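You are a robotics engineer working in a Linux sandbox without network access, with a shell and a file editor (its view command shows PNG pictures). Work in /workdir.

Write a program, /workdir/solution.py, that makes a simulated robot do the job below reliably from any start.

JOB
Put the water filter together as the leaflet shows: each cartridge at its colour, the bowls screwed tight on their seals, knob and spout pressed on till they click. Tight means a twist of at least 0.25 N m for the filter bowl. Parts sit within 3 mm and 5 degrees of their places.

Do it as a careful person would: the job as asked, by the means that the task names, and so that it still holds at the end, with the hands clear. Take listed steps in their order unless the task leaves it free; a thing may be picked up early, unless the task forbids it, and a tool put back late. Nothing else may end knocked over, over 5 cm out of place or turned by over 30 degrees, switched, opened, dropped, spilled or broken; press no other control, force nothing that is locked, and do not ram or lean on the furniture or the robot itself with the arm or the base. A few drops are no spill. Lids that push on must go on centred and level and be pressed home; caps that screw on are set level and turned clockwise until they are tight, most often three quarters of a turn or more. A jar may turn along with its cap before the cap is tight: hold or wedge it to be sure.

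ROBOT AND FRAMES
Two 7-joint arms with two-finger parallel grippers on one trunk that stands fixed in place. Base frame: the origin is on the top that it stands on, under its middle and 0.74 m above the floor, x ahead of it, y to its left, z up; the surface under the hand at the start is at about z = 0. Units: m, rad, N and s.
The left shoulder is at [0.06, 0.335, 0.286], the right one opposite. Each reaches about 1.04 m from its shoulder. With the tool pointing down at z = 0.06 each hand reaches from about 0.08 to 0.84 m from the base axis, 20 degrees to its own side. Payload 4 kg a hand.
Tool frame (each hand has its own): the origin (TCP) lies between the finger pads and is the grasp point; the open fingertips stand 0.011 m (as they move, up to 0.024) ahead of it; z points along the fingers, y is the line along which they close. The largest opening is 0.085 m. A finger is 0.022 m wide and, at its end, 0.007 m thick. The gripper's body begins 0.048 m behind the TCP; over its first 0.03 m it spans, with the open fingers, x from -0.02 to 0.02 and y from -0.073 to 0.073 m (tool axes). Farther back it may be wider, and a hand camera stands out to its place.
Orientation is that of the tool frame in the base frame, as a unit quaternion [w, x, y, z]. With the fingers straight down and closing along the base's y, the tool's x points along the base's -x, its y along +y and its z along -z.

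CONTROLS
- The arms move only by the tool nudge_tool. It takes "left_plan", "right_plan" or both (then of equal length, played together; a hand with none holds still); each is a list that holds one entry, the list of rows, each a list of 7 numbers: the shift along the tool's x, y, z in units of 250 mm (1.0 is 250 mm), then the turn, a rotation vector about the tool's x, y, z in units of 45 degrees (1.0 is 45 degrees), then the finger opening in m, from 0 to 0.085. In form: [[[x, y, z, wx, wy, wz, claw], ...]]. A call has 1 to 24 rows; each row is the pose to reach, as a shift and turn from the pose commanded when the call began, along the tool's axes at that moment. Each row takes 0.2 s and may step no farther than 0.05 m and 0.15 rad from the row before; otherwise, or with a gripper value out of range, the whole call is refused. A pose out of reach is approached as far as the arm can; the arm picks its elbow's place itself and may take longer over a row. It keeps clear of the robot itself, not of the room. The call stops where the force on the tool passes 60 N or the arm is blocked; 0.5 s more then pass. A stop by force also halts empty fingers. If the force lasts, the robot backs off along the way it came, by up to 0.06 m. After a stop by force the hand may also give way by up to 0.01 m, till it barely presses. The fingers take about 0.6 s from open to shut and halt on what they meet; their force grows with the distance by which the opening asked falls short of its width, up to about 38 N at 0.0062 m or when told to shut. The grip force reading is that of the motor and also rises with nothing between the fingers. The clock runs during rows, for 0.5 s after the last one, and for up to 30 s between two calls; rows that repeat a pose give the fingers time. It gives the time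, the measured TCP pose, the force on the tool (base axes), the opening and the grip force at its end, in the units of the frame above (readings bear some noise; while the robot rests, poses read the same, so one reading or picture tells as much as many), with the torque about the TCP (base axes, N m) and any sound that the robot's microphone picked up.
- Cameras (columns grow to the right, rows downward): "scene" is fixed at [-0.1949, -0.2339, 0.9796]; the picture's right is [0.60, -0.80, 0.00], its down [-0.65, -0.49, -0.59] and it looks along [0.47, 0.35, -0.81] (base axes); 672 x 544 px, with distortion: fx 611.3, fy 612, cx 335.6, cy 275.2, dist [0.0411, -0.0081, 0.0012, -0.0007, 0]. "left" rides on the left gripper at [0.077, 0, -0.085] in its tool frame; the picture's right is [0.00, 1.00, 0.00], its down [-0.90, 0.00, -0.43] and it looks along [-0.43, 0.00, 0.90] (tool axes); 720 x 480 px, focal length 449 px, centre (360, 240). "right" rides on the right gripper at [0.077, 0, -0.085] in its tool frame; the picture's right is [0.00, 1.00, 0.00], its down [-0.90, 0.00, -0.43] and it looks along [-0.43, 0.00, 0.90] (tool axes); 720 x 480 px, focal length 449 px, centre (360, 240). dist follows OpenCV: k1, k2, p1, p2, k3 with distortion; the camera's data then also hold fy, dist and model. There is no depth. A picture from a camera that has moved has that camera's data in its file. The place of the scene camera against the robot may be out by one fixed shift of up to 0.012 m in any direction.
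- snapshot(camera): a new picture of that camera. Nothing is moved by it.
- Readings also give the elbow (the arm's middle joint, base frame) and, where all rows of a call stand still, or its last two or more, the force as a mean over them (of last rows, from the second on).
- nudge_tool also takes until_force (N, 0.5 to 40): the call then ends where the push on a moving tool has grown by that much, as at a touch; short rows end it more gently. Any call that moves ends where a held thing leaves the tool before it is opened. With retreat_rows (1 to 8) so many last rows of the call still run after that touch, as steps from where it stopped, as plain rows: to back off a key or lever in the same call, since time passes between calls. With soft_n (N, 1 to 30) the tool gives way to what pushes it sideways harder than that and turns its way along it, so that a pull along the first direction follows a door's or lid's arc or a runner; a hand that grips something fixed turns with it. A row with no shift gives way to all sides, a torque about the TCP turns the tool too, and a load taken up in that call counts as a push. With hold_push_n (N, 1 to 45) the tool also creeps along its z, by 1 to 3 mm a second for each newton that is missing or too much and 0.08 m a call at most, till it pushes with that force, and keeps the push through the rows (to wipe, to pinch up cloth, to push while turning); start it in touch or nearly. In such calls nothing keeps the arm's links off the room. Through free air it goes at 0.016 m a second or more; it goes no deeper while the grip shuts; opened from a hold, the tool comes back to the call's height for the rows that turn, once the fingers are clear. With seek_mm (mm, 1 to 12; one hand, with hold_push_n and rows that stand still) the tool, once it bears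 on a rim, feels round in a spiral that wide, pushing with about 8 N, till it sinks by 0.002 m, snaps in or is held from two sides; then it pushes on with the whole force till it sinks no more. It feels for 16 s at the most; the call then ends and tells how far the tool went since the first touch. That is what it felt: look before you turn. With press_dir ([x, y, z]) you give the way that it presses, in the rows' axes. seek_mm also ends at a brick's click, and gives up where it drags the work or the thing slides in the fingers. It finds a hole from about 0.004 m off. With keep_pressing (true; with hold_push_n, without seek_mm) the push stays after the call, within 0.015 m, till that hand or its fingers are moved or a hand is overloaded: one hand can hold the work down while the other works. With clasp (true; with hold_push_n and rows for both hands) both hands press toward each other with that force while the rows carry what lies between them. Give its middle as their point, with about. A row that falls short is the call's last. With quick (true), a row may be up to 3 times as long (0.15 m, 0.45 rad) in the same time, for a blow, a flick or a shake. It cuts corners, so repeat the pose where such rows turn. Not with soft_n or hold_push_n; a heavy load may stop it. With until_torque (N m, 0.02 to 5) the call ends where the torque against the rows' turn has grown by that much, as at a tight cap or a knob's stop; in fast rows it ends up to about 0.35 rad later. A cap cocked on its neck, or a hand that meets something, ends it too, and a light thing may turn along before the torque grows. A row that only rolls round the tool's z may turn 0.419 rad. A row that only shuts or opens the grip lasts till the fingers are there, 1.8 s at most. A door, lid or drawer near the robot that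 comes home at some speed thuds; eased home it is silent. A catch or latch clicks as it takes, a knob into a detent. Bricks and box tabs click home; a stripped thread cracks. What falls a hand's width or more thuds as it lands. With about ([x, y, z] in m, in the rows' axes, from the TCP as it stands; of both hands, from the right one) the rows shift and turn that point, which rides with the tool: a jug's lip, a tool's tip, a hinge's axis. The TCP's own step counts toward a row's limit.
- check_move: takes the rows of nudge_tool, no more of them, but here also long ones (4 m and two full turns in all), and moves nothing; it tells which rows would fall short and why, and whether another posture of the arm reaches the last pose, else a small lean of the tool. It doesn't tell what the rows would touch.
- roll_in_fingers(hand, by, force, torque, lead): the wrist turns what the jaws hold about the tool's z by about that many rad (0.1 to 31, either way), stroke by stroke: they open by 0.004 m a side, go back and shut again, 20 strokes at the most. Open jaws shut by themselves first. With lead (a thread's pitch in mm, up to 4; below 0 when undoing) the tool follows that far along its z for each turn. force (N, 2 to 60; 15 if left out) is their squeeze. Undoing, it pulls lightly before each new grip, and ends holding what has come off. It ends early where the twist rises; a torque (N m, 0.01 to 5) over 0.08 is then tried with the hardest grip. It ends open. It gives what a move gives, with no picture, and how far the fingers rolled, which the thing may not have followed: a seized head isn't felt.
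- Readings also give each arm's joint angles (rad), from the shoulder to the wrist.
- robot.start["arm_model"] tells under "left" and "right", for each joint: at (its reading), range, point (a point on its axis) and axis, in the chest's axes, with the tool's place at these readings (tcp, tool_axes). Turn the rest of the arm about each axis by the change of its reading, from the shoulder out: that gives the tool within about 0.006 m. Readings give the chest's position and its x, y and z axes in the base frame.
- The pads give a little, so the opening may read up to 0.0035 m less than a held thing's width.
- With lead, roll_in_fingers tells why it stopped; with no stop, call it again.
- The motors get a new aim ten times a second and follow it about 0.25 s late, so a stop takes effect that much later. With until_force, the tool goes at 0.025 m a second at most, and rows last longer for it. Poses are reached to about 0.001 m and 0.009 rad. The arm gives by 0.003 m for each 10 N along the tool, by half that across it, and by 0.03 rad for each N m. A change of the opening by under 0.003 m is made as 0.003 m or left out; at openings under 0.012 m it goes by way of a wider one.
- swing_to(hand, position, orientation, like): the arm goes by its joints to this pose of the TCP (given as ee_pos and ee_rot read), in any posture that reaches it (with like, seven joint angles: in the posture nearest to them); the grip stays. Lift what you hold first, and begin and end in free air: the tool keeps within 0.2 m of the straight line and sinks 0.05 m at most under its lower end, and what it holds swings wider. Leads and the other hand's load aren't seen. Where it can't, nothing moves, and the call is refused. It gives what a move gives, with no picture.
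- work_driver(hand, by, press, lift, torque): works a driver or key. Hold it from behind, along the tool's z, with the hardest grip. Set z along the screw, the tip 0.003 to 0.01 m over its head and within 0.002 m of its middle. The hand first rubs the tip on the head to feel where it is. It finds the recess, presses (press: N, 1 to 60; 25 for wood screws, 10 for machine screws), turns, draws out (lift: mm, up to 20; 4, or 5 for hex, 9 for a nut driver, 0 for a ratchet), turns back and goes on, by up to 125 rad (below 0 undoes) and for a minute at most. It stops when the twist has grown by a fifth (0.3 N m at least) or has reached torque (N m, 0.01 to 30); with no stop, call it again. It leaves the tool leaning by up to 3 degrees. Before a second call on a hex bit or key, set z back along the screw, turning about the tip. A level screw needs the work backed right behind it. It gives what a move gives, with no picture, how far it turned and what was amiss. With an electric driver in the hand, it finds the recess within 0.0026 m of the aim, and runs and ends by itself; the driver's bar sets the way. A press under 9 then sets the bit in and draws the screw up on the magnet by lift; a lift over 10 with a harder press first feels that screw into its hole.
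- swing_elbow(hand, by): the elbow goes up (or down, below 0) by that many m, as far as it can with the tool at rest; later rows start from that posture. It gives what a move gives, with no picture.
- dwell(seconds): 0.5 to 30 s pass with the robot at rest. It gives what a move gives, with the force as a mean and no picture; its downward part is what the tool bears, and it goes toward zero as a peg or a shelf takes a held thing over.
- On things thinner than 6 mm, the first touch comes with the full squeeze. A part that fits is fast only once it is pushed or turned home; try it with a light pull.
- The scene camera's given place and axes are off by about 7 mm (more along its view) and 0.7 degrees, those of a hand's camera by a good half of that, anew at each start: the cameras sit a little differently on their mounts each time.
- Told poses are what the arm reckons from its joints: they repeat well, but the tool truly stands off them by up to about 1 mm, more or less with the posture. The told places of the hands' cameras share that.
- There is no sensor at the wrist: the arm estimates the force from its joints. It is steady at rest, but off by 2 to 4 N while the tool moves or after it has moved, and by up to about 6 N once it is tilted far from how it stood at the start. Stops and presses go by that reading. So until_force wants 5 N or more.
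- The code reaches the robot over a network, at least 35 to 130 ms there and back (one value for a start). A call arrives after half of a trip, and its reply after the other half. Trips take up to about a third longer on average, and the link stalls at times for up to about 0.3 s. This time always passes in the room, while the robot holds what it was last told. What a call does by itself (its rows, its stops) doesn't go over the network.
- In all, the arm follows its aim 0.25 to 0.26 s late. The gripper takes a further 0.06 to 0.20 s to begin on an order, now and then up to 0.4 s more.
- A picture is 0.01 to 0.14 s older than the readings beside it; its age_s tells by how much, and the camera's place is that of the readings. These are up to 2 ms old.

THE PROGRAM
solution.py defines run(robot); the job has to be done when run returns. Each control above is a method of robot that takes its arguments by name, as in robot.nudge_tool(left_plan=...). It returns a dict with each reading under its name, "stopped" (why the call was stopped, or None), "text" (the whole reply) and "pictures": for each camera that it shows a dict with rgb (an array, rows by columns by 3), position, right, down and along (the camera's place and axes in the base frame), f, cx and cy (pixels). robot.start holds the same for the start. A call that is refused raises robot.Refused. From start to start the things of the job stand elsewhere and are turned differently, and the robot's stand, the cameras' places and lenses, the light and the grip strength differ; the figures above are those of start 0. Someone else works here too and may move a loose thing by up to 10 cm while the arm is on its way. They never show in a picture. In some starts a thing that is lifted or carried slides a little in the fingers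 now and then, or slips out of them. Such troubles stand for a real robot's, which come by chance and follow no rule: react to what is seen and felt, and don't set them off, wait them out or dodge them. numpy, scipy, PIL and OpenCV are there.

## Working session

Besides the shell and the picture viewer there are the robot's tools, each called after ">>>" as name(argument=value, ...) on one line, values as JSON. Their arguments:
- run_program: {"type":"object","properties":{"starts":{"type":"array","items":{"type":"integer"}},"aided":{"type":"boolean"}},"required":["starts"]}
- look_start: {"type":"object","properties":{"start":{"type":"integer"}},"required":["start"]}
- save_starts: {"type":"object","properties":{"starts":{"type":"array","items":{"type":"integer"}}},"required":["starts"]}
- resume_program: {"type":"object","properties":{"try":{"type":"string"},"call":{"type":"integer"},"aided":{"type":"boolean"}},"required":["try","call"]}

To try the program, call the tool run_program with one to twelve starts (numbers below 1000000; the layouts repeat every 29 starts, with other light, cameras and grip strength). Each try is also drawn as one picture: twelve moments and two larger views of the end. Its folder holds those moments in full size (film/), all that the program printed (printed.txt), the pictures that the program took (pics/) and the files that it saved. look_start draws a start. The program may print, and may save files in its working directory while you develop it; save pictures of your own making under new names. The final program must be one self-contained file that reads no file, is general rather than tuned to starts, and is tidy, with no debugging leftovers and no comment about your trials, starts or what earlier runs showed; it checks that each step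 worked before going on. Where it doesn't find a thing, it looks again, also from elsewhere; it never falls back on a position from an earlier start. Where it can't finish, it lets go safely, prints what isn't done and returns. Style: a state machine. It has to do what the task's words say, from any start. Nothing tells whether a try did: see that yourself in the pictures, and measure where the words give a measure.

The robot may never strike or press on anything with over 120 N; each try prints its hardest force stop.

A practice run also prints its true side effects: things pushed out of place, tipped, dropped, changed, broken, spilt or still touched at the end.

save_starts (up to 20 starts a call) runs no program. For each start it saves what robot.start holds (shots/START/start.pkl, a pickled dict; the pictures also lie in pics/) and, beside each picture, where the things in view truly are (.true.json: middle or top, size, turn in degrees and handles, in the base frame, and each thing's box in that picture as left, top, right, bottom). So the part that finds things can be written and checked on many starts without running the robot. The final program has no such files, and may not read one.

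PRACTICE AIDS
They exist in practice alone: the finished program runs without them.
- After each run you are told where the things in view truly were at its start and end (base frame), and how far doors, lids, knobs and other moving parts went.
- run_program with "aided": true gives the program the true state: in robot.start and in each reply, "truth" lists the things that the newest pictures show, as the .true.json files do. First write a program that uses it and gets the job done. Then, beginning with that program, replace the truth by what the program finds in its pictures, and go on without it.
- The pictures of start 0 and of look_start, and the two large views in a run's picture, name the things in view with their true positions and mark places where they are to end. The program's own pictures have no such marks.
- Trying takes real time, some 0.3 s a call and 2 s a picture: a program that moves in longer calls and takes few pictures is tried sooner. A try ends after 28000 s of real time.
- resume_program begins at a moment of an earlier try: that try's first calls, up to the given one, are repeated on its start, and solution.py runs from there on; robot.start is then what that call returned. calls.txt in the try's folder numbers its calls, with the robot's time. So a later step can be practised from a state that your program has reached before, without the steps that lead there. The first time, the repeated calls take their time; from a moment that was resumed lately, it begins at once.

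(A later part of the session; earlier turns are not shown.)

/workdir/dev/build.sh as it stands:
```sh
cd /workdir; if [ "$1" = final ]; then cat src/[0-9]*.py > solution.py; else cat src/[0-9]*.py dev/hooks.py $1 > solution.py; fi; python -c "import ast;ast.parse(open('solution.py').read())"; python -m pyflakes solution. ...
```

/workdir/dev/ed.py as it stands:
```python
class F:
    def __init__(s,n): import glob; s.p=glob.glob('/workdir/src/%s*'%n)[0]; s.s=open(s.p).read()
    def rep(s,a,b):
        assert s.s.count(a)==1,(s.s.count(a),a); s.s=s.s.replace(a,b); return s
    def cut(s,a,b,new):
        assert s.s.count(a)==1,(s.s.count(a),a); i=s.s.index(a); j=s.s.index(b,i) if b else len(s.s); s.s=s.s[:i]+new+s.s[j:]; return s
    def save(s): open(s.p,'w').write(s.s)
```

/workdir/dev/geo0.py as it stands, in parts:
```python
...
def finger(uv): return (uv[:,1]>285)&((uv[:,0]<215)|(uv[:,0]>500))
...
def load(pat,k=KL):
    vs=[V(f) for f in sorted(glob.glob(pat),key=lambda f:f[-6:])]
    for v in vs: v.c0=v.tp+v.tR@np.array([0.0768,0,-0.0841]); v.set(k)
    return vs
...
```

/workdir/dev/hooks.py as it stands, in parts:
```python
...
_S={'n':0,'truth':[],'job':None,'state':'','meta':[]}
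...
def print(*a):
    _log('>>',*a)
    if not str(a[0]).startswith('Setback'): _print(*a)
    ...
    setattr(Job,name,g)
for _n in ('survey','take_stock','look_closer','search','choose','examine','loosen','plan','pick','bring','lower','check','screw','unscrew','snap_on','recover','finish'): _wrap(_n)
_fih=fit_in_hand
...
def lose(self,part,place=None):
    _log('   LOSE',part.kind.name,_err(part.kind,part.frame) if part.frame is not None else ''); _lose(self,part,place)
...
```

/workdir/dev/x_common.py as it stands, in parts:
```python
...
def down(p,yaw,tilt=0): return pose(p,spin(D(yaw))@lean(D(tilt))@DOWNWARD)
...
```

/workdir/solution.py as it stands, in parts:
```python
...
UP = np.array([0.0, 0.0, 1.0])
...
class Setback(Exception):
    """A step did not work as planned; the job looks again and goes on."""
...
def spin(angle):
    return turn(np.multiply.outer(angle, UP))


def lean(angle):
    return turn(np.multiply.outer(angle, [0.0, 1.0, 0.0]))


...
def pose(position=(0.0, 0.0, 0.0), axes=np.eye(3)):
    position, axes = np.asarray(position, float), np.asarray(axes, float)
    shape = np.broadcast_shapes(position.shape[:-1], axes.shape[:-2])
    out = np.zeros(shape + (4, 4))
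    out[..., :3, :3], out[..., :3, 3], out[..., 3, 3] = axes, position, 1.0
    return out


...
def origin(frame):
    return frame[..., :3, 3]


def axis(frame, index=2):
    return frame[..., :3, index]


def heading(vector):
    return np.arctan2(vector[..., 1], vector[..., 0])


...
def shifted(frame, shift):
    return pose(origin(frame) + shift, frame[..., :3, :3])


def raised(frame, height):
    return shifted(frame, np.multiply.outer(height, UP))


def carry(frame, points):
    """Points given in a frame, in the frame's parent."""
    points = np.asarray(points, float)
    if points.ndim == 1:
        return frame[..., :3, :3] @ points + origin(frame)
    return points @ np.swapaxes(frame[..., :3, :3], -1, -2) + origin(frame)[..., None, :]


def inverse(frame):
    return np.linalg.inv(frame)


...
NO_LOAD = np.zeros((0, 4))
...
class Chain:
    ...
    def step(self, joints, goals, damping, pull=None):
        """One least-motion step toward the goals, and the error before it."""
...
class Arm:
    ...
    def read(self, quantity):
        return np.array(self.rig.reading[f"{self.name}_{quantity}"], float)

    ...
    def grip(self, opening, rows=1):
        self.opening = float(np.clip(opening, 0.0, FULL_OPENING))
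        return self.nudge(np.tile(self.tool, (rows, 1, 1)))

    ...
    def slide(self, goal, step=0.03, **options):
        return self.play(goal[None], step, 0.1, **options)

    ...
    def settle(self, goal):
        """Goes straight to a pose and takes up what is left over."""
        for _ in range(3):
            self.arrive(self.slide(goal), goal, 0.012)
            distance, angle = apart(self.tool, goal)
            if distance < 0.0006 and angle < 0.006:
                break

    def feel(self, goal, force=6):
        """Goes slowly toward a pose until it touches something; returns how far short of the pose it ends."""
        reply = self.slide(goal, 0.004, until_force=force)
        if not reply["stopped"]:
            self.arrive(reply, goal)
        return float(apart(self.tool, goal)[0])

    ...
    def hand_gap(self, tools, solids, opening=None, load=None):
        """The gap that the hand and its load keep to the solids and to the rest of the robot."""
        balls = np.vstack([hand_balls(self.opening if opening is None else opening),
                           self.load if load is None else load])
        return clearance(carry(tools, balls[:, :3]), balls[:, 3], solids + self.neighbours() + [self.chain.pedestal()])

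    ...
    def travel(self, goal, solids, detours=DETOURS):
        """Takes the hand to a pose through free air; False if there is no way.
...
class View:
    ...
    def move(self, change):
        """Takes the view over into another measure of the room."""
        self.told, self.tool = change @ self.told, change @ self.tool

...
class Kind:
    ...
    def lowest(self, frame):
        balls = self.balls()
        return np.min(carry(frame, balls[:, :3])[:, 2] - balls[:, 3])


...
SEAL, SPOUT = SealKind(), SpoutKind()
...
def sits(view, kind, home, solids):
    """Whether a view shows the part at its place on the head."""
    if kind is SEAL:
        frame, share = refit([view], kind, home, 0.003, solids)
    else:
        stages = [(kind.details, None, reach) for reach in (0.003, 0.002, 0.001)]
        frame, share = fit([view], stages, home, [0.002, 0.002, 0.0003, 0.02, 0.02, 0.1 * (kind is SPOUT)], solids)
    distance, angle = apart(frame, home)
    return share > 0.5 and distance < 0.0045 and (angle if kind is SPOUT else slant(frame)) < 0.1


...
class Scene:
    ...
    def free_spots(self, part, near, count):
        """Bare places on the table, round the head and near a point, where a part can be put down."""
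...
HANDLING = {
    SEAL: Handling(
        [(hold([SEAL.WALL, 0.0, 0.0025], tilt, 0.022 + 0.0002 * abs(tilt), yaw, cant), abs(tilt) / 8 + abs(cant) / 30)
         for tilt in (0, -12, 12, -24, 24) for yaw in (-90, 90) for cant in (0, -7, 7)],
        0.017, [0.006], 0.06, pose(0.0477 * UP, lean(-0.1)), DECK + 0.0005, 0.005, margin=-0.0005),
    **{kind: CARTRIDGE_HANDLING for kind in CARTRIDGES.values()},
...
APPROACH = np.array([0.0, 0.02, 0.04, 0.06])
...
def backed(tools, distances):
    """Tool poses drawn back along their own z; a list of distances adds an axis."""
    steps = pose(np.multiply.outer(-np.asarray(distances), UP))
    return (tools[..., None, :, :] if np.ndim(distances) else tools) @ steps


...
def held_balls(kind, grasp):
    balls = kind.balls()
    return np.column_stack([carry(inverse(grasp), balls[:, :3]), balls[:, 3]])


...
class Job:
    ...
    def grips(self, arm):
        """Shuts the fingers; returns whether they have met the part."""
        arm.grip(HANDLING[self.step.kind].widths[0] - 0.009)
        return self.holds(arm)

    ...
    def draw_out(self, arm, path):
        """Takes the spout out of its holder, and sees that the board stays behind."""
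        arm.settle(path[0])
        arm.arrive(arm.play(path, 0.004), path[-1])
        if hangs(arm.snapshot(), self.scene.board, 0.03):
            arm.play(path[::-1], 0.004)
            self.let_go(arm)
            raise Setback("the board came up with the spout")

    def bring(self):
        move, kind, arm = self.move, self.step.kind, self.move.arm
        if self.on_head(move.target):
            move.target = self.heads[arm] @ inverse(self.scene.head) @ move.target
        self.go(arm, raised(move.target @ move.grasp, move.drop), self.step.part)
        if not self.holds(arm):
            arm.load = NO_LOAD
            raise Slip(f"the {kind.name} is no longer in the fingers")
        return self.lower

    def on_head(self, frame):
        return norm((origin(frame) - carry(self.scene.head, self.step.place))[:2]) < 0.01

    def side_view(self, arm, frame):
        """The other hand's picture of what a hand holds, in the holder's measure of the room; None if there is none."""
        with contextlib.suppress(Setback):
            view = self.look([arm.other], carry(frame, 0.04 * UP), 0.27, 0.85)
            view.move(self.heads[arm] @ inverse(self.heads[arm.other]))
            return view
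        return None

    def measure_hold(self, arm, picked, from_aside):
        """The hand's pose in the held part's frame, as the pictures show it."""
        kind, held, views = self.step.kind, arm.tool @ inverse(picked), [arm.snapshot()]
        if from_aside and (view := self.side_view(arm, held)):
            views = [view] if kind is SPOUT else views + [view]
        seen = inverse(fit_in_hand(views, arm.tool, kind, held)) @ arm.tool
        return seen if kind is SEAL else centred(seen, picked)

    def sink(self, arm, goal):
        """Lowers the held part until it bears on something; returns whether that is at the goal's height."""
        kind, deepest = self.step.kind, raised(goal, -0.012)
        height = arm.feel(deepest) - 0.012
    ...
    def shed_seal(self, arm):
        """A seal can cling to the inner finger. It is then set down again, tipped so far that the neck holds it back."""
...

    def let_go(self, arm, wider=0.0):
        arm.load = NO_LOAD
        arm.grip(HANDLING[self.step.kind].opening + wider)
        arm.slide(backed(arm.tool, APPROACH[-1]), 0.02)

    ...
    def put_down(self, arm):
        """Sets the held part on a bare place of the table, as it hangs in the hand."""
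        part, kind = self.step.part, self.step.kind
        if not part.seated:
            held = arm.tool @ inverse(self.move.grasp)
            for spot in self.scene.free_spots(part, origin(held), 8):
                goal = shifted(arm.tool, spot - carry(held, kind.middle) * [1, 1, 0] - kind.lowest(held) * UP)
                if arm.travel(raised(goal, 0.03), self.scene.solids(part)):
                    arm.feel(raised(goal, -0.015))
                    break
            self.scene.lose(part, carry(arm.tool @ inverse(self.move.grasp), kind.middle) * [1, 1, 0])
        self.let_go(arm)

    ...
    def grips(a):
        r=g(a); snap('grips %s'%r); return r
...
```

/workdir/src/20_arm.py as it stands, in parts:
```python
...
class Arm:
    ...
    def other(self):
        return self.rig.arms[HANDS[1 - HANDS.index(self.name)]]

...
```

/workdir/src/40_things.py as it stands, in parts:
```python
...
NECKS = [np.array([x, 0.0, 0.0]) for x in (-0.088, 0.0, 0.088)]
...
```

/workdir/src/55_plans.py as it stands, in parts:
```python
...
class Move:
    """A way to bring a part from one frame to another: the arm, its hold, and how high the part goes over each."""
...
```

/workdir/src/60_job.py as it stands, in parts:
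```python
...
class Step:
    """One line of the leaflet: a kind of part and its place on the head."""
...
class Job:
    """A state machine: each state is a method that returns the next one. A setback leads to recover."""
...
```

```bash
cd /workdir/dev && PYTHONPATH=. python - <<'EOF'
from ed import F
f=F('60')
f.cut('''        if kind is SEAL:
            self.shed_seal(arm)
''','''    def let_go(self''','''        self.let_go(arm)
        if kind is SEAL and self.grips(arm):
            return self.shed
        return self.check if part.seated else self.choose

    def shed(self):
        """A seal can cling to the inner finger. It is then levered off against the table, more steeply each time."""
        arm, part, grasp = self.move.arm, self.step.part, self.move.grasp
        part.seated = False
        for tip in (0.12, 0.2, 0.3, 0.4):
            arm.load, held = held_balls(SEAL, grasp), arm.tool @ inverse(grasp)
            goal = self.over_table(arm, pose(origin(held), spin(heading(axis(held, 0))) @ lean(-tip)))
            if goal is None:
                raise Setback("the seal clings to a finger")
            arm.settle(raised(goal, 0.003))
            arm.load = NO_LOAD
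            arm.grip(HANDLING[SEAL].opening)
            arm.feel(raised(goal, -0.006 - 2 * SEAL.radius * tip))
            self.let_go(arm)
            if not self.grips(arm):
                break
        self.scene.lose(part, origin(goal @ inverse(grasp)))
        return self.choose

    def over_table(self, arm, held):
        """Brings the held part, tilted as in that frame, over a bare place; returns the tool's pose for setting it down."""
        part, kind, solids = self.step.part, self.step.kind, self.scene.solids(self.step.part)
        spots = self.scene.free_spots(part, origin(held), 8)
        for frame, spot in itertools.product(pose(axes=spin([0.0, 1.2, -1.2])) @ held, spots):
            goal = shifted(frame, spot - carry(frame, kind.middle) * [1, 1, 0] - kind.lowest(frame) * UP) @ self.move.grasp
            if arm.hand_gap(goal, solids[1:], HANDLING[kind].opening) > 0.008 and arm.travel(raised(goal, 0.035), solids):
                return goal
        return None

''')
f.cut('''    def let_go(self''','''        arm.slide(backed(arm.tool, APPROACH[-1]), 0.02)''','''    def let_go(self, arm):
        arm.load = NO_LOAD
        arm.grip(HANDLING[self.step.kind].opening + 0.005 * (self.step.kind is SEAL))
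''')
f.cut('''            held = arm.tool @ inverse(self.move.grasp)
            for spot in''','''            self.scene.lose(part, carry(arm.tool''','''            if (goal := self.over_table(arm, arm.tool @ inverse(self.move.grasp))) is not None:
                arm.feel(raised(goal, -0.015))
''')
f.save()
EOF
cd /workdir; sed -i "s/'lower','check','screw'/'lower','shed','check','screw'/" dev/hooks.py
grep -n "0.005 \* \|wider" runs/03[0-9]_start*/solution.py | awk -F: '{print $3 $4}' | sort | uniq -c | head; grep -n -A5 "def let_go" runs/040_start239/solution.py runs/037_start*/solution.py | head -20
```

```text
     66         arm.grip(HANDLING[self.step.kind].opening + 0.005 * (self.step.kind is SEAL))
runs/040_start239/solution.py:2055:    def let_go(self, arm):
runs/040_start239/solution.py-2056-        arm.load = NO_LOAD
runs/040_start239/solution.py-2057-        arm.grip(HANDLING[self.step.kind].opening + 0.005 * (self.step.kind is SEAL))
runs/040_start239/solution.py-2058-        arm.slide(backed(arm.tool, APPROACH[-1]), 0.02)
runs/040_start239/solution.py-2059-
runs/040_start239/solution.py-2060-    # ------------------------------------------------------------ states that make a part fast
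--
runs/037_start198/solution.py:1964:    def let_go(self, arm):
runs/037_start198/solution.py-1965-        arm.load = NO_LOAD
runs/037_start198/solution.py-1966-        arm.grip(HANDLING[self.step.kind].opening + 0.005 * (self.step.kind is SEAL))
runs/037_start198/solution.py-1967-        arm.slide(backed(arm.tool, APPROACH[-1]), 0.02)
runs/037_start198/solution.py-1968-
runs/037_start198/solution.py-1969-    # ------------------------------------------------------------ states that make a part fast
--
runs/037_start199/solution.py:1964:    def let_go(self, arm):
runs/037_start199/solution.py-1965-        arm.load = NO_LOAD
runs/037_start199/solution.py-1966-        arm.grip(HANDLING[self.step.kind].opening + 0.005 * (self.step.kind is SEAL))
runs/037_start199/solution.py-1967-        arm.slide(backed(arm.tool, APPROACH[-1]), 0.02)
runs/037_start199/solution.py-1968-
runs/037_start199/solution.py-1969-    # ------------------------------------------------------------ states that make a part fast
```

```bash
cd /workdir && cat > dev/x_rel.py <<'EOF'

def run(robot):
    import pickle
    robot.start['arm_model']=pickle.load(open('/workdir/runs/040_start239/start.pkl','rb'))['arm_model']
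    j=Job(robot); _S['job']=j; arm=j.rig.arms['right']; arm.opening=0.0; T=arm.tool
    M=pickle.load(open('/workdir/runs/040_start239/meta.pkl','rb'))[:31]; x=M[30]
    for m in M: j.rig.arms[m['hand']].lens=m['lens']
    j.step=Step('s',SEAL,NECKS[1]); j.move=Move(arm,x['grasp'],None,0,T@inverse(x['grasp']),0); j.steps=[j.step]; j.rough=[]
    j.heads={j.rig.arms[k]:v for k,v in x['heads'].items()}
    sc=j.scene; sc.head=x['heads']['right']; sc.leaflet=x['leaflet']; sc.board=x['board']
    for p,(n,f,s) in zip(sc.parts,x['parts']): p.frame,p.seated=f,s
    j.step.part=sc.parts[0]; arm.other.parked=True
    def survey():
        j.let_go(arm)
        return j.shed if j.grips(arm) else j.check
    j.survey=survey
    j.run()
EOF
sh dev/build.sh dev/x_rel.py
```

```text
(no output)
```

>>> resume_program(try="040_start239", call=182, aided=true)

```text
start 239: the program ran to its end; ended at 443 s after 55 calls; force stops 0; side effects: none; picture: runs/056_start239/film.png
truly, at the start (base frame, m): rubber seal middle [0.199, 0.261, 0.023], turned -73.0 degrees; white cartridge middle [0.376, 0.329, 0.052], turned -126.0 degrees; rubber seal middle [0.223, 0.185, 0.023], turned -73.0 degrees; green cartridge middle [0.306, 0.456, 0.052], turned -162.0 degrees; rubber seal middle [0.246, 0.108, 0.023], turned -73.0 degrees; black cartridge middle [0.107, 0.252, 0.052], turned -118.0 degrees; filter bowl middle [0.221, -0.154, 0.028], turned 71.0 degrees; filter bowl middle [0.526, -0.27, 0.028], turned 55.0 degrees; filter bowl middle [0.39, -0.273, 0.028], turned -12.0 degrees; spout middle [0.277, 0.009, 0.086], turned 17.0 degrees; tap knob middle [0.181, -0.068, 0.013], turned -82.0 degrees; leaflet middle [0.629, 0.124, 0.133], turned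 -79.0 degrees; parts board middle [0.232, 0.154, 0.016], turned -73.0 degrees
truly, at the end (base frame, m): rubber seal middle [0.2, 0.262, 0.023], turned -73.0 degrees; white cartridge middle [0.376, 0.329, 0.052], turned -126.0 degrees; rubber seal middle [0.395, 0.228, 0.037], turned -133.0 degrees; green cartridge middle [0.306, 0.456, 0.052], turned -162.0 degrees; rubber seal middle [0.395, 0.139, 0.037], turned -44.0 degrees; black cartridge middle [0.107, 0.252, 0.052], turned -118.0 degrees; filter bowl middle [0.221, -0.154, 0.028], turned 71.0 degrees; filter bowl middle [0.526, -0.27, 0.028], turned 55.0 degrees; filter bowl middle [0.39, -0.273, 0.028], turned -12.0 degrees; spout middle [0.277, 0.009, 0.086], turned 17.0 degrees; tap knob middle [0.181, -0.068, 0.013], turned -82.0 degrees
The water filter is put together.
```

```bash
cd /workdir && cat runs/056_start239/log.txt | cut -c1-200
```

```text
 370.4 shed  #0
 378.8    feel short 5.9 z 25.0
 382.5    LOSE seal at [394.0, 140.0, 51.0] tilt 6
 382.5 search  #0
 386.7    lost []
 386.7 examine [s] #2
 391.6    swing 
 394.4    swing 
 397.2    swing 
 400.2    swing 
 403.1    swing 
 405.9    swing 
 409.2    measure 2 0.98 
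 409.2    err [0.4, 1.1, -0.4] tilt 2/0
 409.2 plan  #4
 409.2    left hold [27.0, 0.0, 24.0] tilt -0 on head cpu 0.9
 409.2 pick  #4
 412.1    offset [-0.3, -0.3, -0.0] err [0.0, 0.7, -0.4] tilt 2/0
 416.9    feel short 3.2 z 24.2
 420.3    width 0.0072 42.7
 420.3 bring  #5
 423.5 lower  #5
 423.5    hand ['l'] expected err [-1.5, 0.3, -0.5] tilt 6/7 fitted err [-0.1, 1.9, -2.7] tilt 5/7
 428.7    feel short 9.3 z 74.3
 432.4 check  #6
 434.4    sits share 0.83 moved 1.1 2.3 home err [0.7, 2.1, -1.2] tilt 0/0
 434.4    refit 1 share 0.83 moved 1.2 err [0.9, 1.2, -1.8] tilt 2/0
 434.4 finish  #7
 439.7    swing 
 442.5    swing 
 442.5 >> The water filter is put together.
```

```bash
cd /workdir && cat src/30_views.py src/32_outlines.py
```

```text
# ---------------------------------------------------------------- pictures

def sample(image, pixels):
    """The picture's values at any stack of pixels; zero outside."""
    flat = np.clip(pixels.reshape(-1, 2), -9.0, 9999.0).astype(np.float32)
    grid = np.resize(flat, (len(flat) // 512 + 1, 512, 2))
    values = cv2.remap(image, grid, None, cv2.INTER_LINEAR)
    return values.reshape((-1,) + image.shape[2:])[:len(flat)].reshape(pixels.shape[:-1] + image.shape[2:])


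def finger_hulls(opening):
    """Corner points, in the tool's frame, of the fingers and the links that carry them."""
    tip, half = fingertip(opening), opening / 2
    pad = [(0.0115, half + out, tip - back) for out in (-0.001, 0.0085) for back in (-0.001, 0.04)]
    back = [(0.0135, half + out, tip - back) for out, back in ((0.0, 0.036), (0.009, 0.012), (0.024, 0.04), (0.0, 0.05))]
    link = [(0.02, half + 0.026, tip - 0.036), (0.02, half - 0.004, tip - 0.036), (0.02, 0.005, -0.062),
            (0.02, 0.075, -0.055)]
    return [np.array([(a * x, b * y, z) for x, y, z in hull for a in (-1, 1)])
            for hull in (pad, back, link) for b in (-1, 1)]


def colour_layers(rgb):
    """Brightness against the table's wood, and for each colour how far each pixel has it (0 to 1)."""
    red, green, blue = np.moveaxis(np.log(rgb), 2, 0)
    tints = np.dstack([red - blue, red + blue - 2 * green, (red + green + blue) / 3])
    wooden = (tints[::4, ::4, 0] > 0.38) & (np.abs(tints[::4, ::4, 1]) < 0.2)
    wood = np.median(tints[::4, ::4][wooden], axis=0) if wooden.sum() > 200 else np.float32([0.57, 0.0, 4.6])
    neutral = float(np.clip(wood[0] - 0.4, 0.1, 0.3))
    cold = (wood[0] - tints[..., 0]) / (wood[0] - neutral)
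    purple, light = tints[..., 1] - wood[1], tints[..., 2] - wood[2]
    pigment = (1 - cold) * np.exp(light)
    layers = {"red": ramp(purple, 0.15, 0.45) * ramp(-cold, 0.0, 0.3),
              "green": ramp(-purple, 0.2, 0.6) * ramp(green - red, -0.05, 0.1)}
    layers["blue"] = ramp(blue - red + neutral, 0.22, 0.45) * (1 - layers["green"])
    plain = 1 - np.max(list(layers.values()), axis=0)
    layers["grey"] = plain * ramp(cold, 0.2, 0.55) * ramp(pigment, 0.6, 0.35)
    layers["bright"] = ramp(light, -1.2, 1.2)
    glint = cv2.morphologyEx(blue, cv2.MORPH_TOPHAT, cv2.getStructuringElement(cv2.MORPH_ELLIPSE, (15, 15)))
    layers["streak"] = ramp(glint, 0.15, 0.5)
    return light, layers


class View:
    """One picture of a hand's camera."""

    def __init__(self, picture, arm):
        axes = Rotation.from_matrix(np.array([picture[key] for key in ("right", "down", "along")]).T).as_matrix()
        self.told, self.arm, self.tool, self.opening = pose(picture["position"], axes), arm, arm.tool, arm.width
        self.focal, self.centre = picture["f"], np.array([picture["cx"], picture["cy"]]) - 0.5
        self.robot = MAST + [arm.chain.pedestal()] + arm.other.chain.solids(arm.other.joints)
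        self.rgb = cv2.GaussianBlur(picture["rgb"].astype(np.float32), (0, 0), 0.7)
        self.light, self.layers = colour_layers(cv2.GaussianBlur(self.rgb, (0, 0), 0.7) + 6)

    @property
    def camera(self):
        return self.told @ self.arm.lens

    def move(self, change):
        """Takes the view over into another measure of the room."""
        self.told, self.tool = change @ self.told, change @ self.tool

    def pixels(self, seen):
        """The pixels of points given in the camera's frame."""
        return seen[..., :2] / np.maximum(seen[..., 2:], 0.005) * self.focal + self.centre

    def project(self, points):
        return self.pixels(carry(inverse(self.camera), points))

    def at_height(self, pixels, height):
        """The points at that height that the pixels show."""
        rays = np.column_stack([(pixels - self.centre) / self.focal, np.ones(len(pixels))]) @ self.camera[:3, :3].T
        return origin(self.camera) + rays * (height - self.camera[2, 3]) / np.minimum(rays[:, 2:], -0.05)

    def clear(self, solids=()):
        """One where neither the robot nor any of the solids is in the picture, else zero."""
        mask = np.ones(self.light.shape, np.float32)
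        hulls = [carry(self.tool, hull) for hull in finger_hulls(self.opening)]
        for hull in hulls + [solid.corners() for solid in self.robot + list(solids)]:
            seen = carry(inverse(self.camera), hull)
            front, behind = seen[seen[:, 2] > 0.01], seen[seen[:, 2] <= 0.01]
            shares = (front[:, None, 2:] - 0.01) / (front[:, None, 2:] - behind[:, 2:])
            seen = np.vstack([front, (front[:, None] + shares * (behind - front[:, None])).reshape(-1, 3)])
            if len(seen):
                cv2.fillConvexPoly(mask, cv2.convexHull(np.clip(self.pixels(seen), -3e4, 3e4).astype(np.int32)), 0.0)
        return cv2.erode(mask, np.ones((7, 7), np.uint8), borderValue=0.0)

    def shows(self, points, margin):
        """Which of the points are in the picture with that much around them."""
        room = cv2.distanceTransform(self.clear().astype(np.uint8), cv2.DIST_L2, 3)
        return sample(room, self.project(points)) * norm(points - origin(self.camera)) > margin * self.focal

# ---------------------------------------------------------------- outlines
# An outline, seen from eyes (k, 1, 3) given in its own frame, returns its points, their outward directions and the
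# stretch of outline that each stands for, which is nil where the point is hidden.

BATCH = 1000


class Turned:
    """A body turned about z. Its profile lists (radius, height) with the material on the left.

    The corners listed as creases show where both their faces do, or from all sides if the body is clear.
    """

    def __init__(self, profile, count=40, creases=(), only=None, place=(0.0, 0.0, 0.0), clear=False):
        self.profile, self.place, self.clear = np.array(profile, float), np.array(place, float), clear
        steps = np.diff(self.profile, axis=0)
        self.normals = unit(steps[:, ::-1] * [1, -1])
        self.radial = axis(spin((np.arange(count) + 0.5) * 2 * np.pi / count), 0)
        convex = np.sum(self.normals[:-1] * steps[1:], axis=1) < 0
        self.rims = [(i + 1, convex[i], i + 1 in creases) for i in range(len(convex)) if only is None or i + 1 in only]
        counts = np.round(norm(steps) / self.profile[:, 0].max() * count / 8).astype(int)
        self.walls = [(i, n) for i, n in enumerate(counts) if n and abs(self.normals[i, 0]) > 0.5 and only is None]

    def __call__(self, eyes):
        eyes, pieces = eyes - self.place, []
        for i, convex, crease in self.rims:
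            points = self.profile[i, 0] * self.radial + self.profile[i, 1] * UP
            faces = [across * self.radial + upward * UP for across, upward in self.normals[i - 1:i + 1]]
            first, second = (np.sum(face * (eyes - points), axis=-1) > 0 for face in faces)
            shown = (first ^ second) & convex | (first & second | self.clear) & crease
            stretch = np.cross(UP, self.radial) * 2 * np.pi * self.profile[i, 0] / len(points)
            pieces.append((points, sum(faces), stretch * shown[..., None]))
        for i, count in self.walls:
            step, (across, upward) = (self.profile[i + 1] - self.profile[i]) / count, self.normals[i]
            radii, heights = (self.profile[i] + np.outer(np.arange(count) + 0.5, step)).T[..., None]
            cosine = (self.profile[i] @ self.normals[i] - upward * eyes[..., 2]) / (across * norm(eyes[..., :2]) + 1e-12)
            for side in (-1, 1):
                angle = heading(eyes) + side * np.arccos(np.clip(cosine, -1, 1))
                radial = np.stack([np.cos(angle), np.sin(angle), 0 * angle], axis=-1)
                stretch = (step[0] * radial + step[1] * UP) * (np.abs(cosine) < 1)[..., None]
                pieces.append((radii * radial + heights * UP, radial * across, stretch))
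        points, outward, stretch = joined(pieces)
        return points + self.place, outward, stretch


class Tube:
    """A bent tube along a line of points."""

    def __init__(self, line, radius):
        self.middles, self.steps, self.radius = (line[1:] + line[:-1]) / 2, np.diff(line, axis=0), radius

    def __call__(self, eyes):
        across = unit(np.cross(self.steps, self.middles - eyes))
        return joined([(self.middles + side * self.radius * across, side * across, self.steps) for side in (-1, 1)])


class Border:
    """The straight edges of a flat face, given by its corners."""

    def __init__(self, corners, spacing=0.012, sides=None):
        corners, pieces = np.array(corners, float), []
        for i in range(len(corners)) if sides is None else sides:
            edge = corners[(i + 1) % len(corners)] - corners[i]
            count = math.ceil(norm(edge) / spacing)
            points = corners[i] + np.outer((np.arange(count) + 0.5) / count, edge)
            pieces.append((points[None], corners[i] + edge / 2 - corners.mean(axis=0), edge / count))
        self.piece = joined(pieces)

    def __call__(self, eyes):
        return joined([(self.piece[0] + 0 * eyes, *self.piece[1:])])


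def joined(pieces):
    return tuple(np.concatenate(arrays, axis=1) for arrays in zip(*(np.broadcast_arrays(*piece) for piece in pieces)))


def cylinder(radius, length, count=40, **options):
    return Turned([(0.0, 0.0), (radius, 0.0), (radius, length), (0.0, length)], count, **options)


def rectangle(low, high, height, **options):
    return Border([(low[0], low[1], height), (high[0], low[1], height), (high[0], high[1], height),
                   (low[0], high[1], height)], **options)


def trace(view, outlines, frames):
    """Outlines at frames (k, 4, 4) in a view: their points, and those points' pixels, normals and lengths."""
    relative = inverse(view.camera) @ frames
    points, outward, stretch = joined([outline(origin(inverse(relative))[:, None]) for outline in outlines])
    seen, rotation = carry(relative, points), np.swapaxes(relative[:, :3, :3], 1, 2)
    plane = np.cross(stretch @ rotation, seen)
    plane *= np.sign(np.sum(plane * (outward @ rotation), axis=-1))[..., None]
    lengths = norm(plane[..., :2]) * view.focal / np.maximum(seen[..., 2], 0.005) ** 2 * (seen[..., 2] > 0.02)
    return points, view.pixels(seen), unit(plane[..., :2]), lengths


def contrast(view, clear, layer, outlines, frames, gap):
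    """How much of each outline has the colour inside and not outside, and how much of it is in sight, as shares."""
    if len(frames) > BATCH:
        return np.hstack([contrast(view, clear, layer, outlines, frames[i:i + BATCH], gap)
                          for i in range(0, len(frames), BATCH)])
    _, pixels, normals, lengths = trace(view, outlines, frames)
    step = normals * np.maximum(gap * view.focal / norm(origin(frames) - origin(view.camera)), 1.5)[:, None, None]
    shown = lengths * sample(clear, pixels + step) / np.maximum(lengths.sum(axis=1, keepdims=True), 1e-9)
    match = sample(view.layers[layer], pixels - step) * (1 - sample(view.layers[layer], pixels + step))
    return (shown * match).sum(axis=1), shown.sum(axis=1)


class Sighting:
    """The edges of a view within reach of an outline: those of a colour's layer, or without one, any."""

    def __init__(self, view, clear, layer, outlines, frame, reach):
        points, pixels, normals, lengths = (item[0] for item in trace(view, outlines, frame[None]))
        shown = (lengths > 0.05) & (sample(clear, pixels) > 0.99)
        self.view, self.points, self.pixels, self.normals = view, points[shown], pixels[shown], normals[shown]
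        self.weights = np.minimum(lengths[shown], 6.0) / 6.0
        self.span = max(reach * view.focal / np.median(norm(carry(frame, points) - origin(view.camera))), 2.0)
        count = round(2 * min(self.span, 60.0))
        offsets = np.arange(-count - 2, count + 3) / 2
        beside = np.multiply.outer([-1.0, 0.0, 1.0], self.normals[:, ::-1] * [1, -1])
        places = (self.pixels + beside)[:, :, None] + offsets[:, None] * self.normals[:, None]
        lines = sample(view.layers[layer] if layer else view.rgb, places).mean(axis=0)
        drop = lines[:, :-2] - lines[:, 2:]
        strength = drop / 0.06 if layer else norm(drop) / (1.5 + 0.035 * lines[:, 1:-1].mean(axis=2))
        before, here, after = strength[:, :-2], strength[:, 1:-1], strength[:, 2:]
        self.peaks = np.where((here >= before) & (here > after), here, 0.0).astype(np.float32)
        between_samples = 0.25 * (before - after) / np.minimum(before - 2 * here + after, -1e-6)
        self.offsets = offsets[2:-2] + np.clip(between_samples, -0.25, 0.25)

    def shifts(self, frame):
        """How far each point of the outline moves outward, in pixels, when it is put at that frame."""
        return np.sum((self.view.project(carry(frame, self.points)) - self.pixels) * self.normals, axis=1)

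    def strongest(self):
        """For each point, the offset of the likeliest edge, and whether there is one."""
        merit = self.peaks * (self.peaks > 1) / (1 + (self.offsets / self.span) ** 2)
        best = (np.arange(len(merit)), merit.argmax(axis=1))
        return self.offsets[best], merit[best] > 0

    def votes(self, shifts, blur):
        """How much of the outline lies on edges for each row of shifts, give or take that many pixels."""
        spread = gaussian_filter1d(ramp(self.peaks, 0.6, 2.0), 2 * blur, axis=1, mode="constant") * 5 * blur
        table = np.pad(np.tanh(1.3 * spread), ((0, 0), (1, 1))) * self.weights[:, None].astype(np.float32)
        columns = np.clip(2 * shifts + table.shape[1] / 2, 0, table.shape[1] - 1).astype(np.int32)
        return table.ravel()[columns + np.arange(len(table), dtype=np.int32) * table.shape[1]].sum(axis=1)


def moved(frame, change):
    """The frame shifted and turned by six numbers along its own axes."""
    return frame @ pose(change[:3], turn(change[3:]))


def hunt(sightings, slopes, state):
    """The step from a state that lays most of the outlines on edges: a swarm of tries that draws ever closer."""
    weight = sum(sighting.weights.sum() for sighting in sightings)
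    stiffness = sum(slope.T * sighting.weights @ slope / sighting.span ** 2 for sighting, slope in zip(sightings, slopes))
    chance, steps = np.random.default_rng(0), np.zeros((1, len(state)))
    for width in (0.45, 0.2, 0.12, 0.07, 0.04):
        spread = np.linalg.cholesky(np.linalg.inv(stiffness / weight * len(state) / (2 * width) ** 2 + np.eye(len(state)) / (2 * width)))
        tries = np.resize(steps, (2000, len(state))) + chance.normal(size=(2000, len(state))) @ spread.T
        steps = np.vstack([steps, tries]).astype(np.float32)
        merit = sum(sighting.votes(steps @ slope.T.astype(np.float32), max(0.4 * width * sighting.span, 0.8))
                    for sighting, slope in zip(sightings, slopes))
        steps = steps[np.argsort(0.01 * weight * np.sum((state + steps) ** 2, axis=1) - merit)[:60]]
    return steps[0]


def fit(views, stages, frame, play, solids=(), calibrate=False):
    """Lays outlines on the edges of views. Play says how far the frame may be off along and about its own axes.

    Each stage is outlines, a layer (or None) and a reach in m. Returns the frame and the share of the outline in
    sight that lies on an edge. With calibrate, the way the camera sits on its mount is fitted as well.
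    """
    arm, clears = views[0].arm, [view.clear(solids) for view in views]
    play = np.append(play, [0.006] * 3 + [0.01] * 3 if calibrate else [0.0] * 6)
    basis, lens, state, share = np.diag(play)[:, play > 0], arm.lens, np.zeros(np.count_nonzero(play)), 0.0

    def placed(values):
        change = basis @ values
        arm.lens = moved(lens, change[6:])
        return moved(frame, change[:6])

    def shifts(values):
        current = placed(values)
        return np.concatenate([sighting.shifts(current) for sighting in sightings])

    def slopes():
        return np.column_stack([shifts(state + 1e-3 * step) for step in np.eye(len(state))]) / 1e-3 - shifts(state)[:, None] / 1e-3

    for outlines, layer, reach in stages:
        sightings = [Sighting(view, clear, layer, outlines, placed(state), reach) for view, clear in zip(views, clears)]
        sizes = [len(sighting.points) for sighting in sightings]
        offsets, hits = (np.concatenate(items) for items in zip(*(sighting.strongest() for sighting in sightings)))
        if hits.sum() < 8:
            return placed(0 * state), 0.0
        if layer is None and reach > 0.002:
            state = state + hunt(sightings, np.split(slopes(), np.cumsum(sizes)[:-1]), state)
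            continue
        weights = np.concatenate([sighting.weights for sighting in sightings])
        scale = np.repeat([sighting.span for sighting in sightings], sizes) / 4
        for _ in range(5):
            miss, slope = shifts(state) - offsets, slopes()
            trust = weights * hits / (scale ** 2 + miss ** 2)
            state = state - np.linalg.solve(slope.T * trust @ slope + np.eye(len(state)), slope.T @ (trust * miss) + state)
        share = np.sum(weights * hits * (np.abs(shifts(state) - offsets) < 2.5 * scale)) / weights.sum()
    return placed(state), share
```

```bash
cd /workdir && cat src/45_finding.py; sh dev/build.sh final; awk 'length>120' solution.py | wc -l; awk 'length>130' solution.py | wc -l; python - <<'EOF'
import re,ast
s=open('/workdir/solution.py').read()
t=ast.parse(s)
names=set()
for n in ast.walk(t):
    if isinstance(n,(ast.FunctionDef,ast.ClassDef)): names.add(n.name)
    if isinstance(n,ast.Name) and isinstance(n.ctx,ast.Store) and n.id.isupper(): names.add(n.id)
    if isinstance(n,ast.Attribute) and isinstance(n.ctx,ast.Store): names.add(n.attr)
for n in sorted(names):
    if len(re.findall(r'\b%s\b'%n,s))<2: print('unused',n)
EOF
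```

```text
# ---------------------------------------------------------------- finding things

FLAT_PLAY = [0.01, 0.01, 0.0005, 0.0, 0.0, 0.05]


def pooled(views, layer, outlines, frames, gap, solids=()):
    """The contrast of outlines over all views, and how many whole outlines' worth of them is in sight."""
    match, shown = np.sum([contrast(view, view.clear(solids), layer, outlines, frames, gap) for view in views], axis=0)
    return match / np.maximum(shown, 1e-6), shown


def find_head(views):
    """The head is a white body with a green neck; its other circles tell which way round it lies."""
    found = []
    for view in views:
        green = (view.layers["green"] * view.clear() > 0.5).astype(np.uint8)
        _, _, stats, centres = cv2.connectedComponentsWithStats(green)
        spots = view.at_height(centres[1:][stats[1:, cv2.CC_STAT_AREA] > 100], 0.042) * [1, 1, 0]
        if not len(spots):
            continue
        frames = (pose(spots[:, None, None], spin(np.arange(90)[:, None] * np.pi / 45)) @ pose(-np.array(NECKS))).reshape(-1, 4, 4)
        match, shown = contrast(view, view.clear(), "grey", HEAD_BODY, frames, 0.014)
        for frame in frames[np.argsort(-match)[:8]][np.sort(-match)[:8] < -0.5]:
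            frame, share = fit([view], HEAD_STAGES, frame, FLAT_PLAY)
            found.append((share * contrast(view, view.clear(), "grey", HEAD_BODY, frame[None], 0.014)[0][0], frame))
    merit, head = max(found, key=lambda item: item[0], default=(0.0, None))
    return head if merit > 0.5 else None


def neck_colours(views, head):
    """The neck that shows each cartridge's colour, or None where the pictures don't tell."""
    green, light = np.zeros((2, len(NECKS)))
    ring = 0.009 * axis(spin(np.arange(8) * np.pi / 4), 0) + 0.042 * UP
    for view in views:
        pixels = view.project(carry(head, np.array(NECKS)[:, None] + ring))
        if sample(view.clear(), pixels).min() > 0.99:
            green += sample(view.layers["green"], pixels).mean(axis=1)
            light += sample(view.light, pixels).mean(axis=1)
    if green.max() < 0.3:
        return None
    black, white = sorted(set(range(len(NECKS))) - {green.argmax()}, key=lambda i: light[i])
    return {"white": NECKS[white], "green": NECKS[green.argmax()], "black": NECKS[black]}


def find_leaflet(views, head):
    """The leaflet stands behind the head and faces it."""
    x, y, yaw = np.meshgrid(np.arange(-0.16, 0.25, 0.015), np.arange(0.14, 0.36, 0.012), np.arange(-0.5, 0.51, 0.06))
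    frames = head @ pose(np.column_stack([x.ravel(), y.ravel(), 0 * x.ravel()]), spin(yaw.ravel()))
    match, shown = pooled(views, "grey", LEAFLET_EDGES, frames, 0.012, head_solids(head)[:1])
    best = np.argmax(match * shown / (shown + 0.3))
    stages = [(LEAFLET_EDGES, "grey", reach) for reach in (0.02, 0.01)]
    return fit(views, stages, frames[best], FLAT_PLAY)[0] if match[best] > 0.5 and shown[best] > 0.3 else None


def fit_board(views, board, solids=(), reach=0.004):
    stages = [(BOARD_EDGES, "bright", wide) for wide in (reach, reach / 2) if wide > 0.004]
    stages += [(BOARD_EDGES, None, close) for close in (0.004, 0.002, 0.0015)]
    return fit(views, stages, board, [reach, reach / 2, 0.0, 0.0, 0.0, 5 * reach], solids)


def hangs(view, board, height):
    """Whether a view shows the board lifted by that much at its holder, and not flat."""
    lifted = board @ pose(BOARD_END, lean(-height / norm(HOLDER - BOARD_END))) @ pose(-BOARD_END)
    return fit_board([view], lifted)[1] > max(fit_board([view], board)[1] + 0.15, 0.55)


def find_board(views, seals):
    """The board lies under the row of seals, and its edges tell at which end the holder is."""
    found = []
    for first, second in itertools.permutations([origin(seal) * [1, 1, 0] for seal in seals], 2):
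        for a, b in itertools.combinations(BOSSES, 2):
            if abs(norm(second - first) - norm(b - a)) < 0.006:
                board = pose(first, spin(heading(second - first))) @ pose(-a)
                held = sum(min(norm(origin(inverse(board) @ seal)[:2] - boss[:2]) for boss in BOSSES) < 0.006 for seal in seals)
                found.append((held + fit_board(views, board)[1], board))
    return max(found, key=lambda item: item[0], default=(0.0, None))[1]


def guesses(view, kind, floors, solids):
    """Rough poses in which a part would explain what the view shows, the likeliest first."""
    clear = view.clear(solids)
    scale = view.focal / view.camera[2, 3]
    mask = (view.layers[kind.layer] > 0.5).astype(np.uint8)
    wide = cv2.distanceTransform(mask, cv2.DIST_L2, 3) > 0.05 * scale
    mask[(cv2.distanceTransform(1 - wide.astype(np.uint8), cv2.DIST_L2, 3) < 0.055 * scale) | (clear == 0)] = 0
    nearness = cv2.distanceTransform(1 - mask, cv2.DIST_L2, 3) / scale
    step = max(round(kind.gap * scale), 2)
    seeds = step * np.argwhere(nearness[::step, ::step] < (kind.radius if kind is SEAL else 0.002))[:, ::-1]
    covered = np.where(clear > 0, ramp(nearness, 0.004, 0.0), 0.6).astype(np.float32)
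    frames = []
    for rest in (raised(rest, floor) for floor in floors for rest in kind.rests):
        shifts = view.at_height(seeds, carry(rest, kind.middle)[2]) * [1, 1, 0]
        cover = sample(covered, view.project(carry(rest, kind.core) + shifts[:, None])).mean(axis=1)
        frames.append(shifted(rest, shifts[cover > 0.55]))
    frames = np.concatenate(frames)
    frames = frames[::len(frames) // 12000 + 1]
    if len(frames):
        match, shown = contrast(view, clear, kind.layer, kind.rough, frames, 1.25 * kind.gap)
        merit = match / np.maximum(shown, 0.7)
        while merit.max() > 0.3:
            best = frames[merit.argmax()]
            near = norm(carry(frames, kind.middle) - carry(best, kind.middle)) < max(kind.radius, 0.025)
            merit[near & (np.abs(slant(frames) - slant(best)) < 1.0)] = 0.0
            yield best


def fit_about(views, stages, frame, pivot, play, solids=()):
    """Fits a part whose play is given along and about the axes of another frame, the pivot."""
    to_part = inverse(pivot) @ frame

    def placed(outline):
        def seen(eyes):
            points, outward, stretch = outline(carry(inverse(to_part), eyes))
            return carry(to_part, points), outward @ to_part[:3, :3].T, stretch @ to_part[:3, :3].T
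        return seen

    stages = [([placed(outline) for outline in outlines], layer, reach) for outlines, layer, reach in stages]
    pivot, share = fit(views, stages, pivot, play, solids)
    return pivot @ to_part, share


def refit(views, kind, frame, reach, solids=(), resting=False):
    """Fits a part near a pose. One that is resting can only shift and turn on what bears it."""
    play = [reach, reach, 0.0, 0.0, 0.0, 0.2] if resting else [reach] * 3 + [20 * reach] * 3
    return fit_about(views, kind.stages(reach), frame, pose(carry(frame, kind.middle)), play, solids)


def offset_from(view, kind, frame, solids):
    """How far sideways of a frame a close view shows the resting part; None if it isn't thereabouts."""
    middle = carry(frame, kind.middle)
    seen, share = fit_about([view], kind.stages(0.004), frame, pose(middle), [0.004, 0.004, 0.001, 0.0, 0.0, 0.2], solids)
    near = share > 0.3 and norm((origin(seen) - origin(frame))[:2]) < 0.005
    return (carry(seen, kind.middle) - middle) * [1, 1, 0] if near else None


def sits(view, kind, home, solids):
    """Whether a view shows the part at its place on the head."""
    if kind is SEAL:
        frame, share = refit([view], kind, home, 0.003, solids)
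    else:
        stages = [(kind.details, None, reach) for reach in (0.003, 0.002, 0.001)]
        frame, share = fit([view], stages, home, [0.002, 0.002, 0.0003, 0.02, 0.02, 0.1 * (kind is SPOUT)], solids)
    distance, angle = apart(frame, home)
    return share > 0.5 and distance < 0.0045 and (angle if kind is SPOUT else slant(frame)) < 0.1


def fit_in_hand(views, tool, kind, frame):
    """Where a held part truly is; it may have slid along the pads or turned between them."""
    play = [0.003, 0.002, 0.003, 0.2, 0.15, 0.1] if kind is SEAL else [0.003, 0.0004, 0.003, 0.008, 0.06, 0.008]
    best, merit = frame, 0.35
    for slide, reach, doubt in [(0.0, 0.0015, 0.0)] + [(0.008 * n, 0.007, 0.05 + 0.03 * n) for n in range(4)]:
        held, share = fit_about(views, kind.stages(reach), raised(frame, -slide), raised(tool, -slide), play)
        if share - doubt > merit:
            best, merit = held, share - doubt
    return best


def in_sight(view, kind, frame, solids):
    return contrast(view, view.clear(solids), kind.layer, kind.outline, frame[None], kind.gap)[1][0]


def likeness(views, kind, frame, solids):
    """How much of a part's outline at that pose has its colour inside and not outside, from 0 to 1."""
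    match, shown = np.hstack([contrast(view, view.clear(solids), kind.layer, kind.outline, frame[None], kind.gap)
                              for view in views])
    return float(match.sum() / max(shown.sum(), 1e-6) * min(shown.max() / 0.75, 1.0))


def right_shade(views, kind, frame, solids):
    """One if a white or black cartridge looks as it should, nil if not, and between if no view tells.

    Light and shade make their sides much alike, but only the black one is darker than its own collars.
    """
    if kind not in (CARTRIDGES["white"], CARTRIDGES["black"]):
        return 1.0
    around = axis(spin(np.arange(16) * np.pi / 8), 0)
    heights = np.array([0.025, 0.04, 0.052, 0.064, 0.079, 0.002, 0.005, 0.008, 0.096, 0.099, 0.102])
    points, sides, collars = carry(frame, heights[:, None, None] * UP + kind.radius * around), [], []
    for view in views:
        pixels = view.project(points)
        facing = np.sum(around @ frame[:3, :3].T * unit(origin(view.camera) - points), axis=-1) > 0.25
        light, shown = sample(view.light, pixels), facing & (sample(view.clear(solids), pixels) > 0.99)
        if shown[:5].sum() > 3 and shown[5:].any():
            sides.append(np.median(light[:5][shown[:5]]))
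            collars.append(max(np.median(ring[seen]) for ring, seen in zip(light[5:], shown[5:]) if seen.any()))
    if not sides:
        return 0.65
    ringed = np.mean(collars) - np.mean(sides) > 0.55
    return float(ringed if kind is CARTRIDGES["black"] else not ringed and np.mean(sides) > -0.5)


def turned_over(kind, frame):
    return frame @ pose(kind.length * UP, np.diag([1.0, -1.0, -1.0]))


def hollowness(views, frame):
    """Above nil if the end of a knob at that frame shows a dark hole, below if it is plain, nil if it is hidden."""
    around, votes = KNOB.radius * axis(spin(np.arange(16) * np.pi / 8), 0), []
    for view in views:
        inner, outer = (view.project(carry(frame, share * around)) for share in (0.12, 0.75))
        if sample(view.clear(), outer).min() > 0.99 and axis(frame) @ unit(origin(frame) - origin(view.camera)) > 0.25:
            votes.append(np.median(sample(view.light, outer)) - np.median(sample(view.light, inner)) - 0.2)
    return float(np.clip(np.mean(votes), -0.2, 0.2)) if votes else 0.0


def appraise(views, kind, frame, solids, resting=True):
    """Fits a part near a pose; returns how well edges and colour bear it out, from 0 to 1, and its frame.

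    A colourless part stands out only against the table.
    """
    views = [view for view in views if in_sight(view, kind, frame, solids) > 0.3]
    if not views:
        return 0.0, frame
    frame, merit = refit(views, kind, frame, 0.007, solids, resting and kind is not SEAL)
    if kind.layer not in ("grey", "streak") or kind.lowest(frame) < BOARD_TOP:
        merit += (likeness(views, kind, frame, solids) - merit) * (0.45 if kind in (BOWL, SPOUT) else 0.6)
    if kind is KNOB:
        merit += 0.25 * (hollowness(views, frame) - hollowness(views, turned_over(kind, frame)))
    return merit * right_shade(views, kind, frame, solids), frame


def same_pose(kind, a, b):
    if kind is SPOUT:
        return norm(carry(a, kind.core) - carry(b, kind.core)).max() < 0.008
    return norm(carry(a, kind.middle) - carry(b, kind.middle)) < 0.004 and abs(axis(a) @ axis(b)) > 0.98


def candidates(views, kind, starts, solids):
    """The appraisals of a part at rough poses, either way round where its ends differ, the best first."""
    found, tried = [], []
    for start in starts:
        if not any(same_pose(kind, start, other) for other in tried):
            ends = [start, turned_over(kind, start)] if kind in (BOWL, KNOB) else [start]
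            found += [appraise(views, kind, end, solids) for end in ends]
            tried += [start, found[-1][1]]
    return sorted(found, key=lambda item: -item[0])


def or_leaning(views, kind, merit, frame, solids):
    """An appraisal of a part that rests flat, unless the views fit much better with one that leans on something."""
    if sum(in_sight(view, kind, frame, solids) > 0.3 for view in views) < 2:
        return merit, frame
    leaning = appraise(views, kind, frame, solids, resting=False)
    return leaning if leaning[0] > merit + 0.12 else (merit, frame)


def rough_poses(views, kind, solids, floor=0.0):
    floors = (floor, SHOULDER, DECK) if kind is SEAL else (floor,)
    return [guess for view in views for guess in itertools.islice(guesses(view, kind, floors, solids), 8)]


def measure(views, kind, frame, solids):
    """The merit and the pose of a part near a frame, and whether the views leave no doubt which way round it is."""
    near = [guess for guess in rough_poses(views, kind, solids)
            if norm(carry(guess, kind.middle) - carry(frame, kind.middle)) < 0.02 + kind.length / 4]
    found = candidates(views, kind, [frame] + near, solids)
    merit, frame = found[0]
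    sure = kind not in (BOWL, KNOB) or all(rival < merit - 0.04 for rival, other in found if axis(other) @ axis(frame) < 0.8)
    return (*or_leaning(views, kind, merit, frame, solids), sure)
35
4
unused squeeze
```

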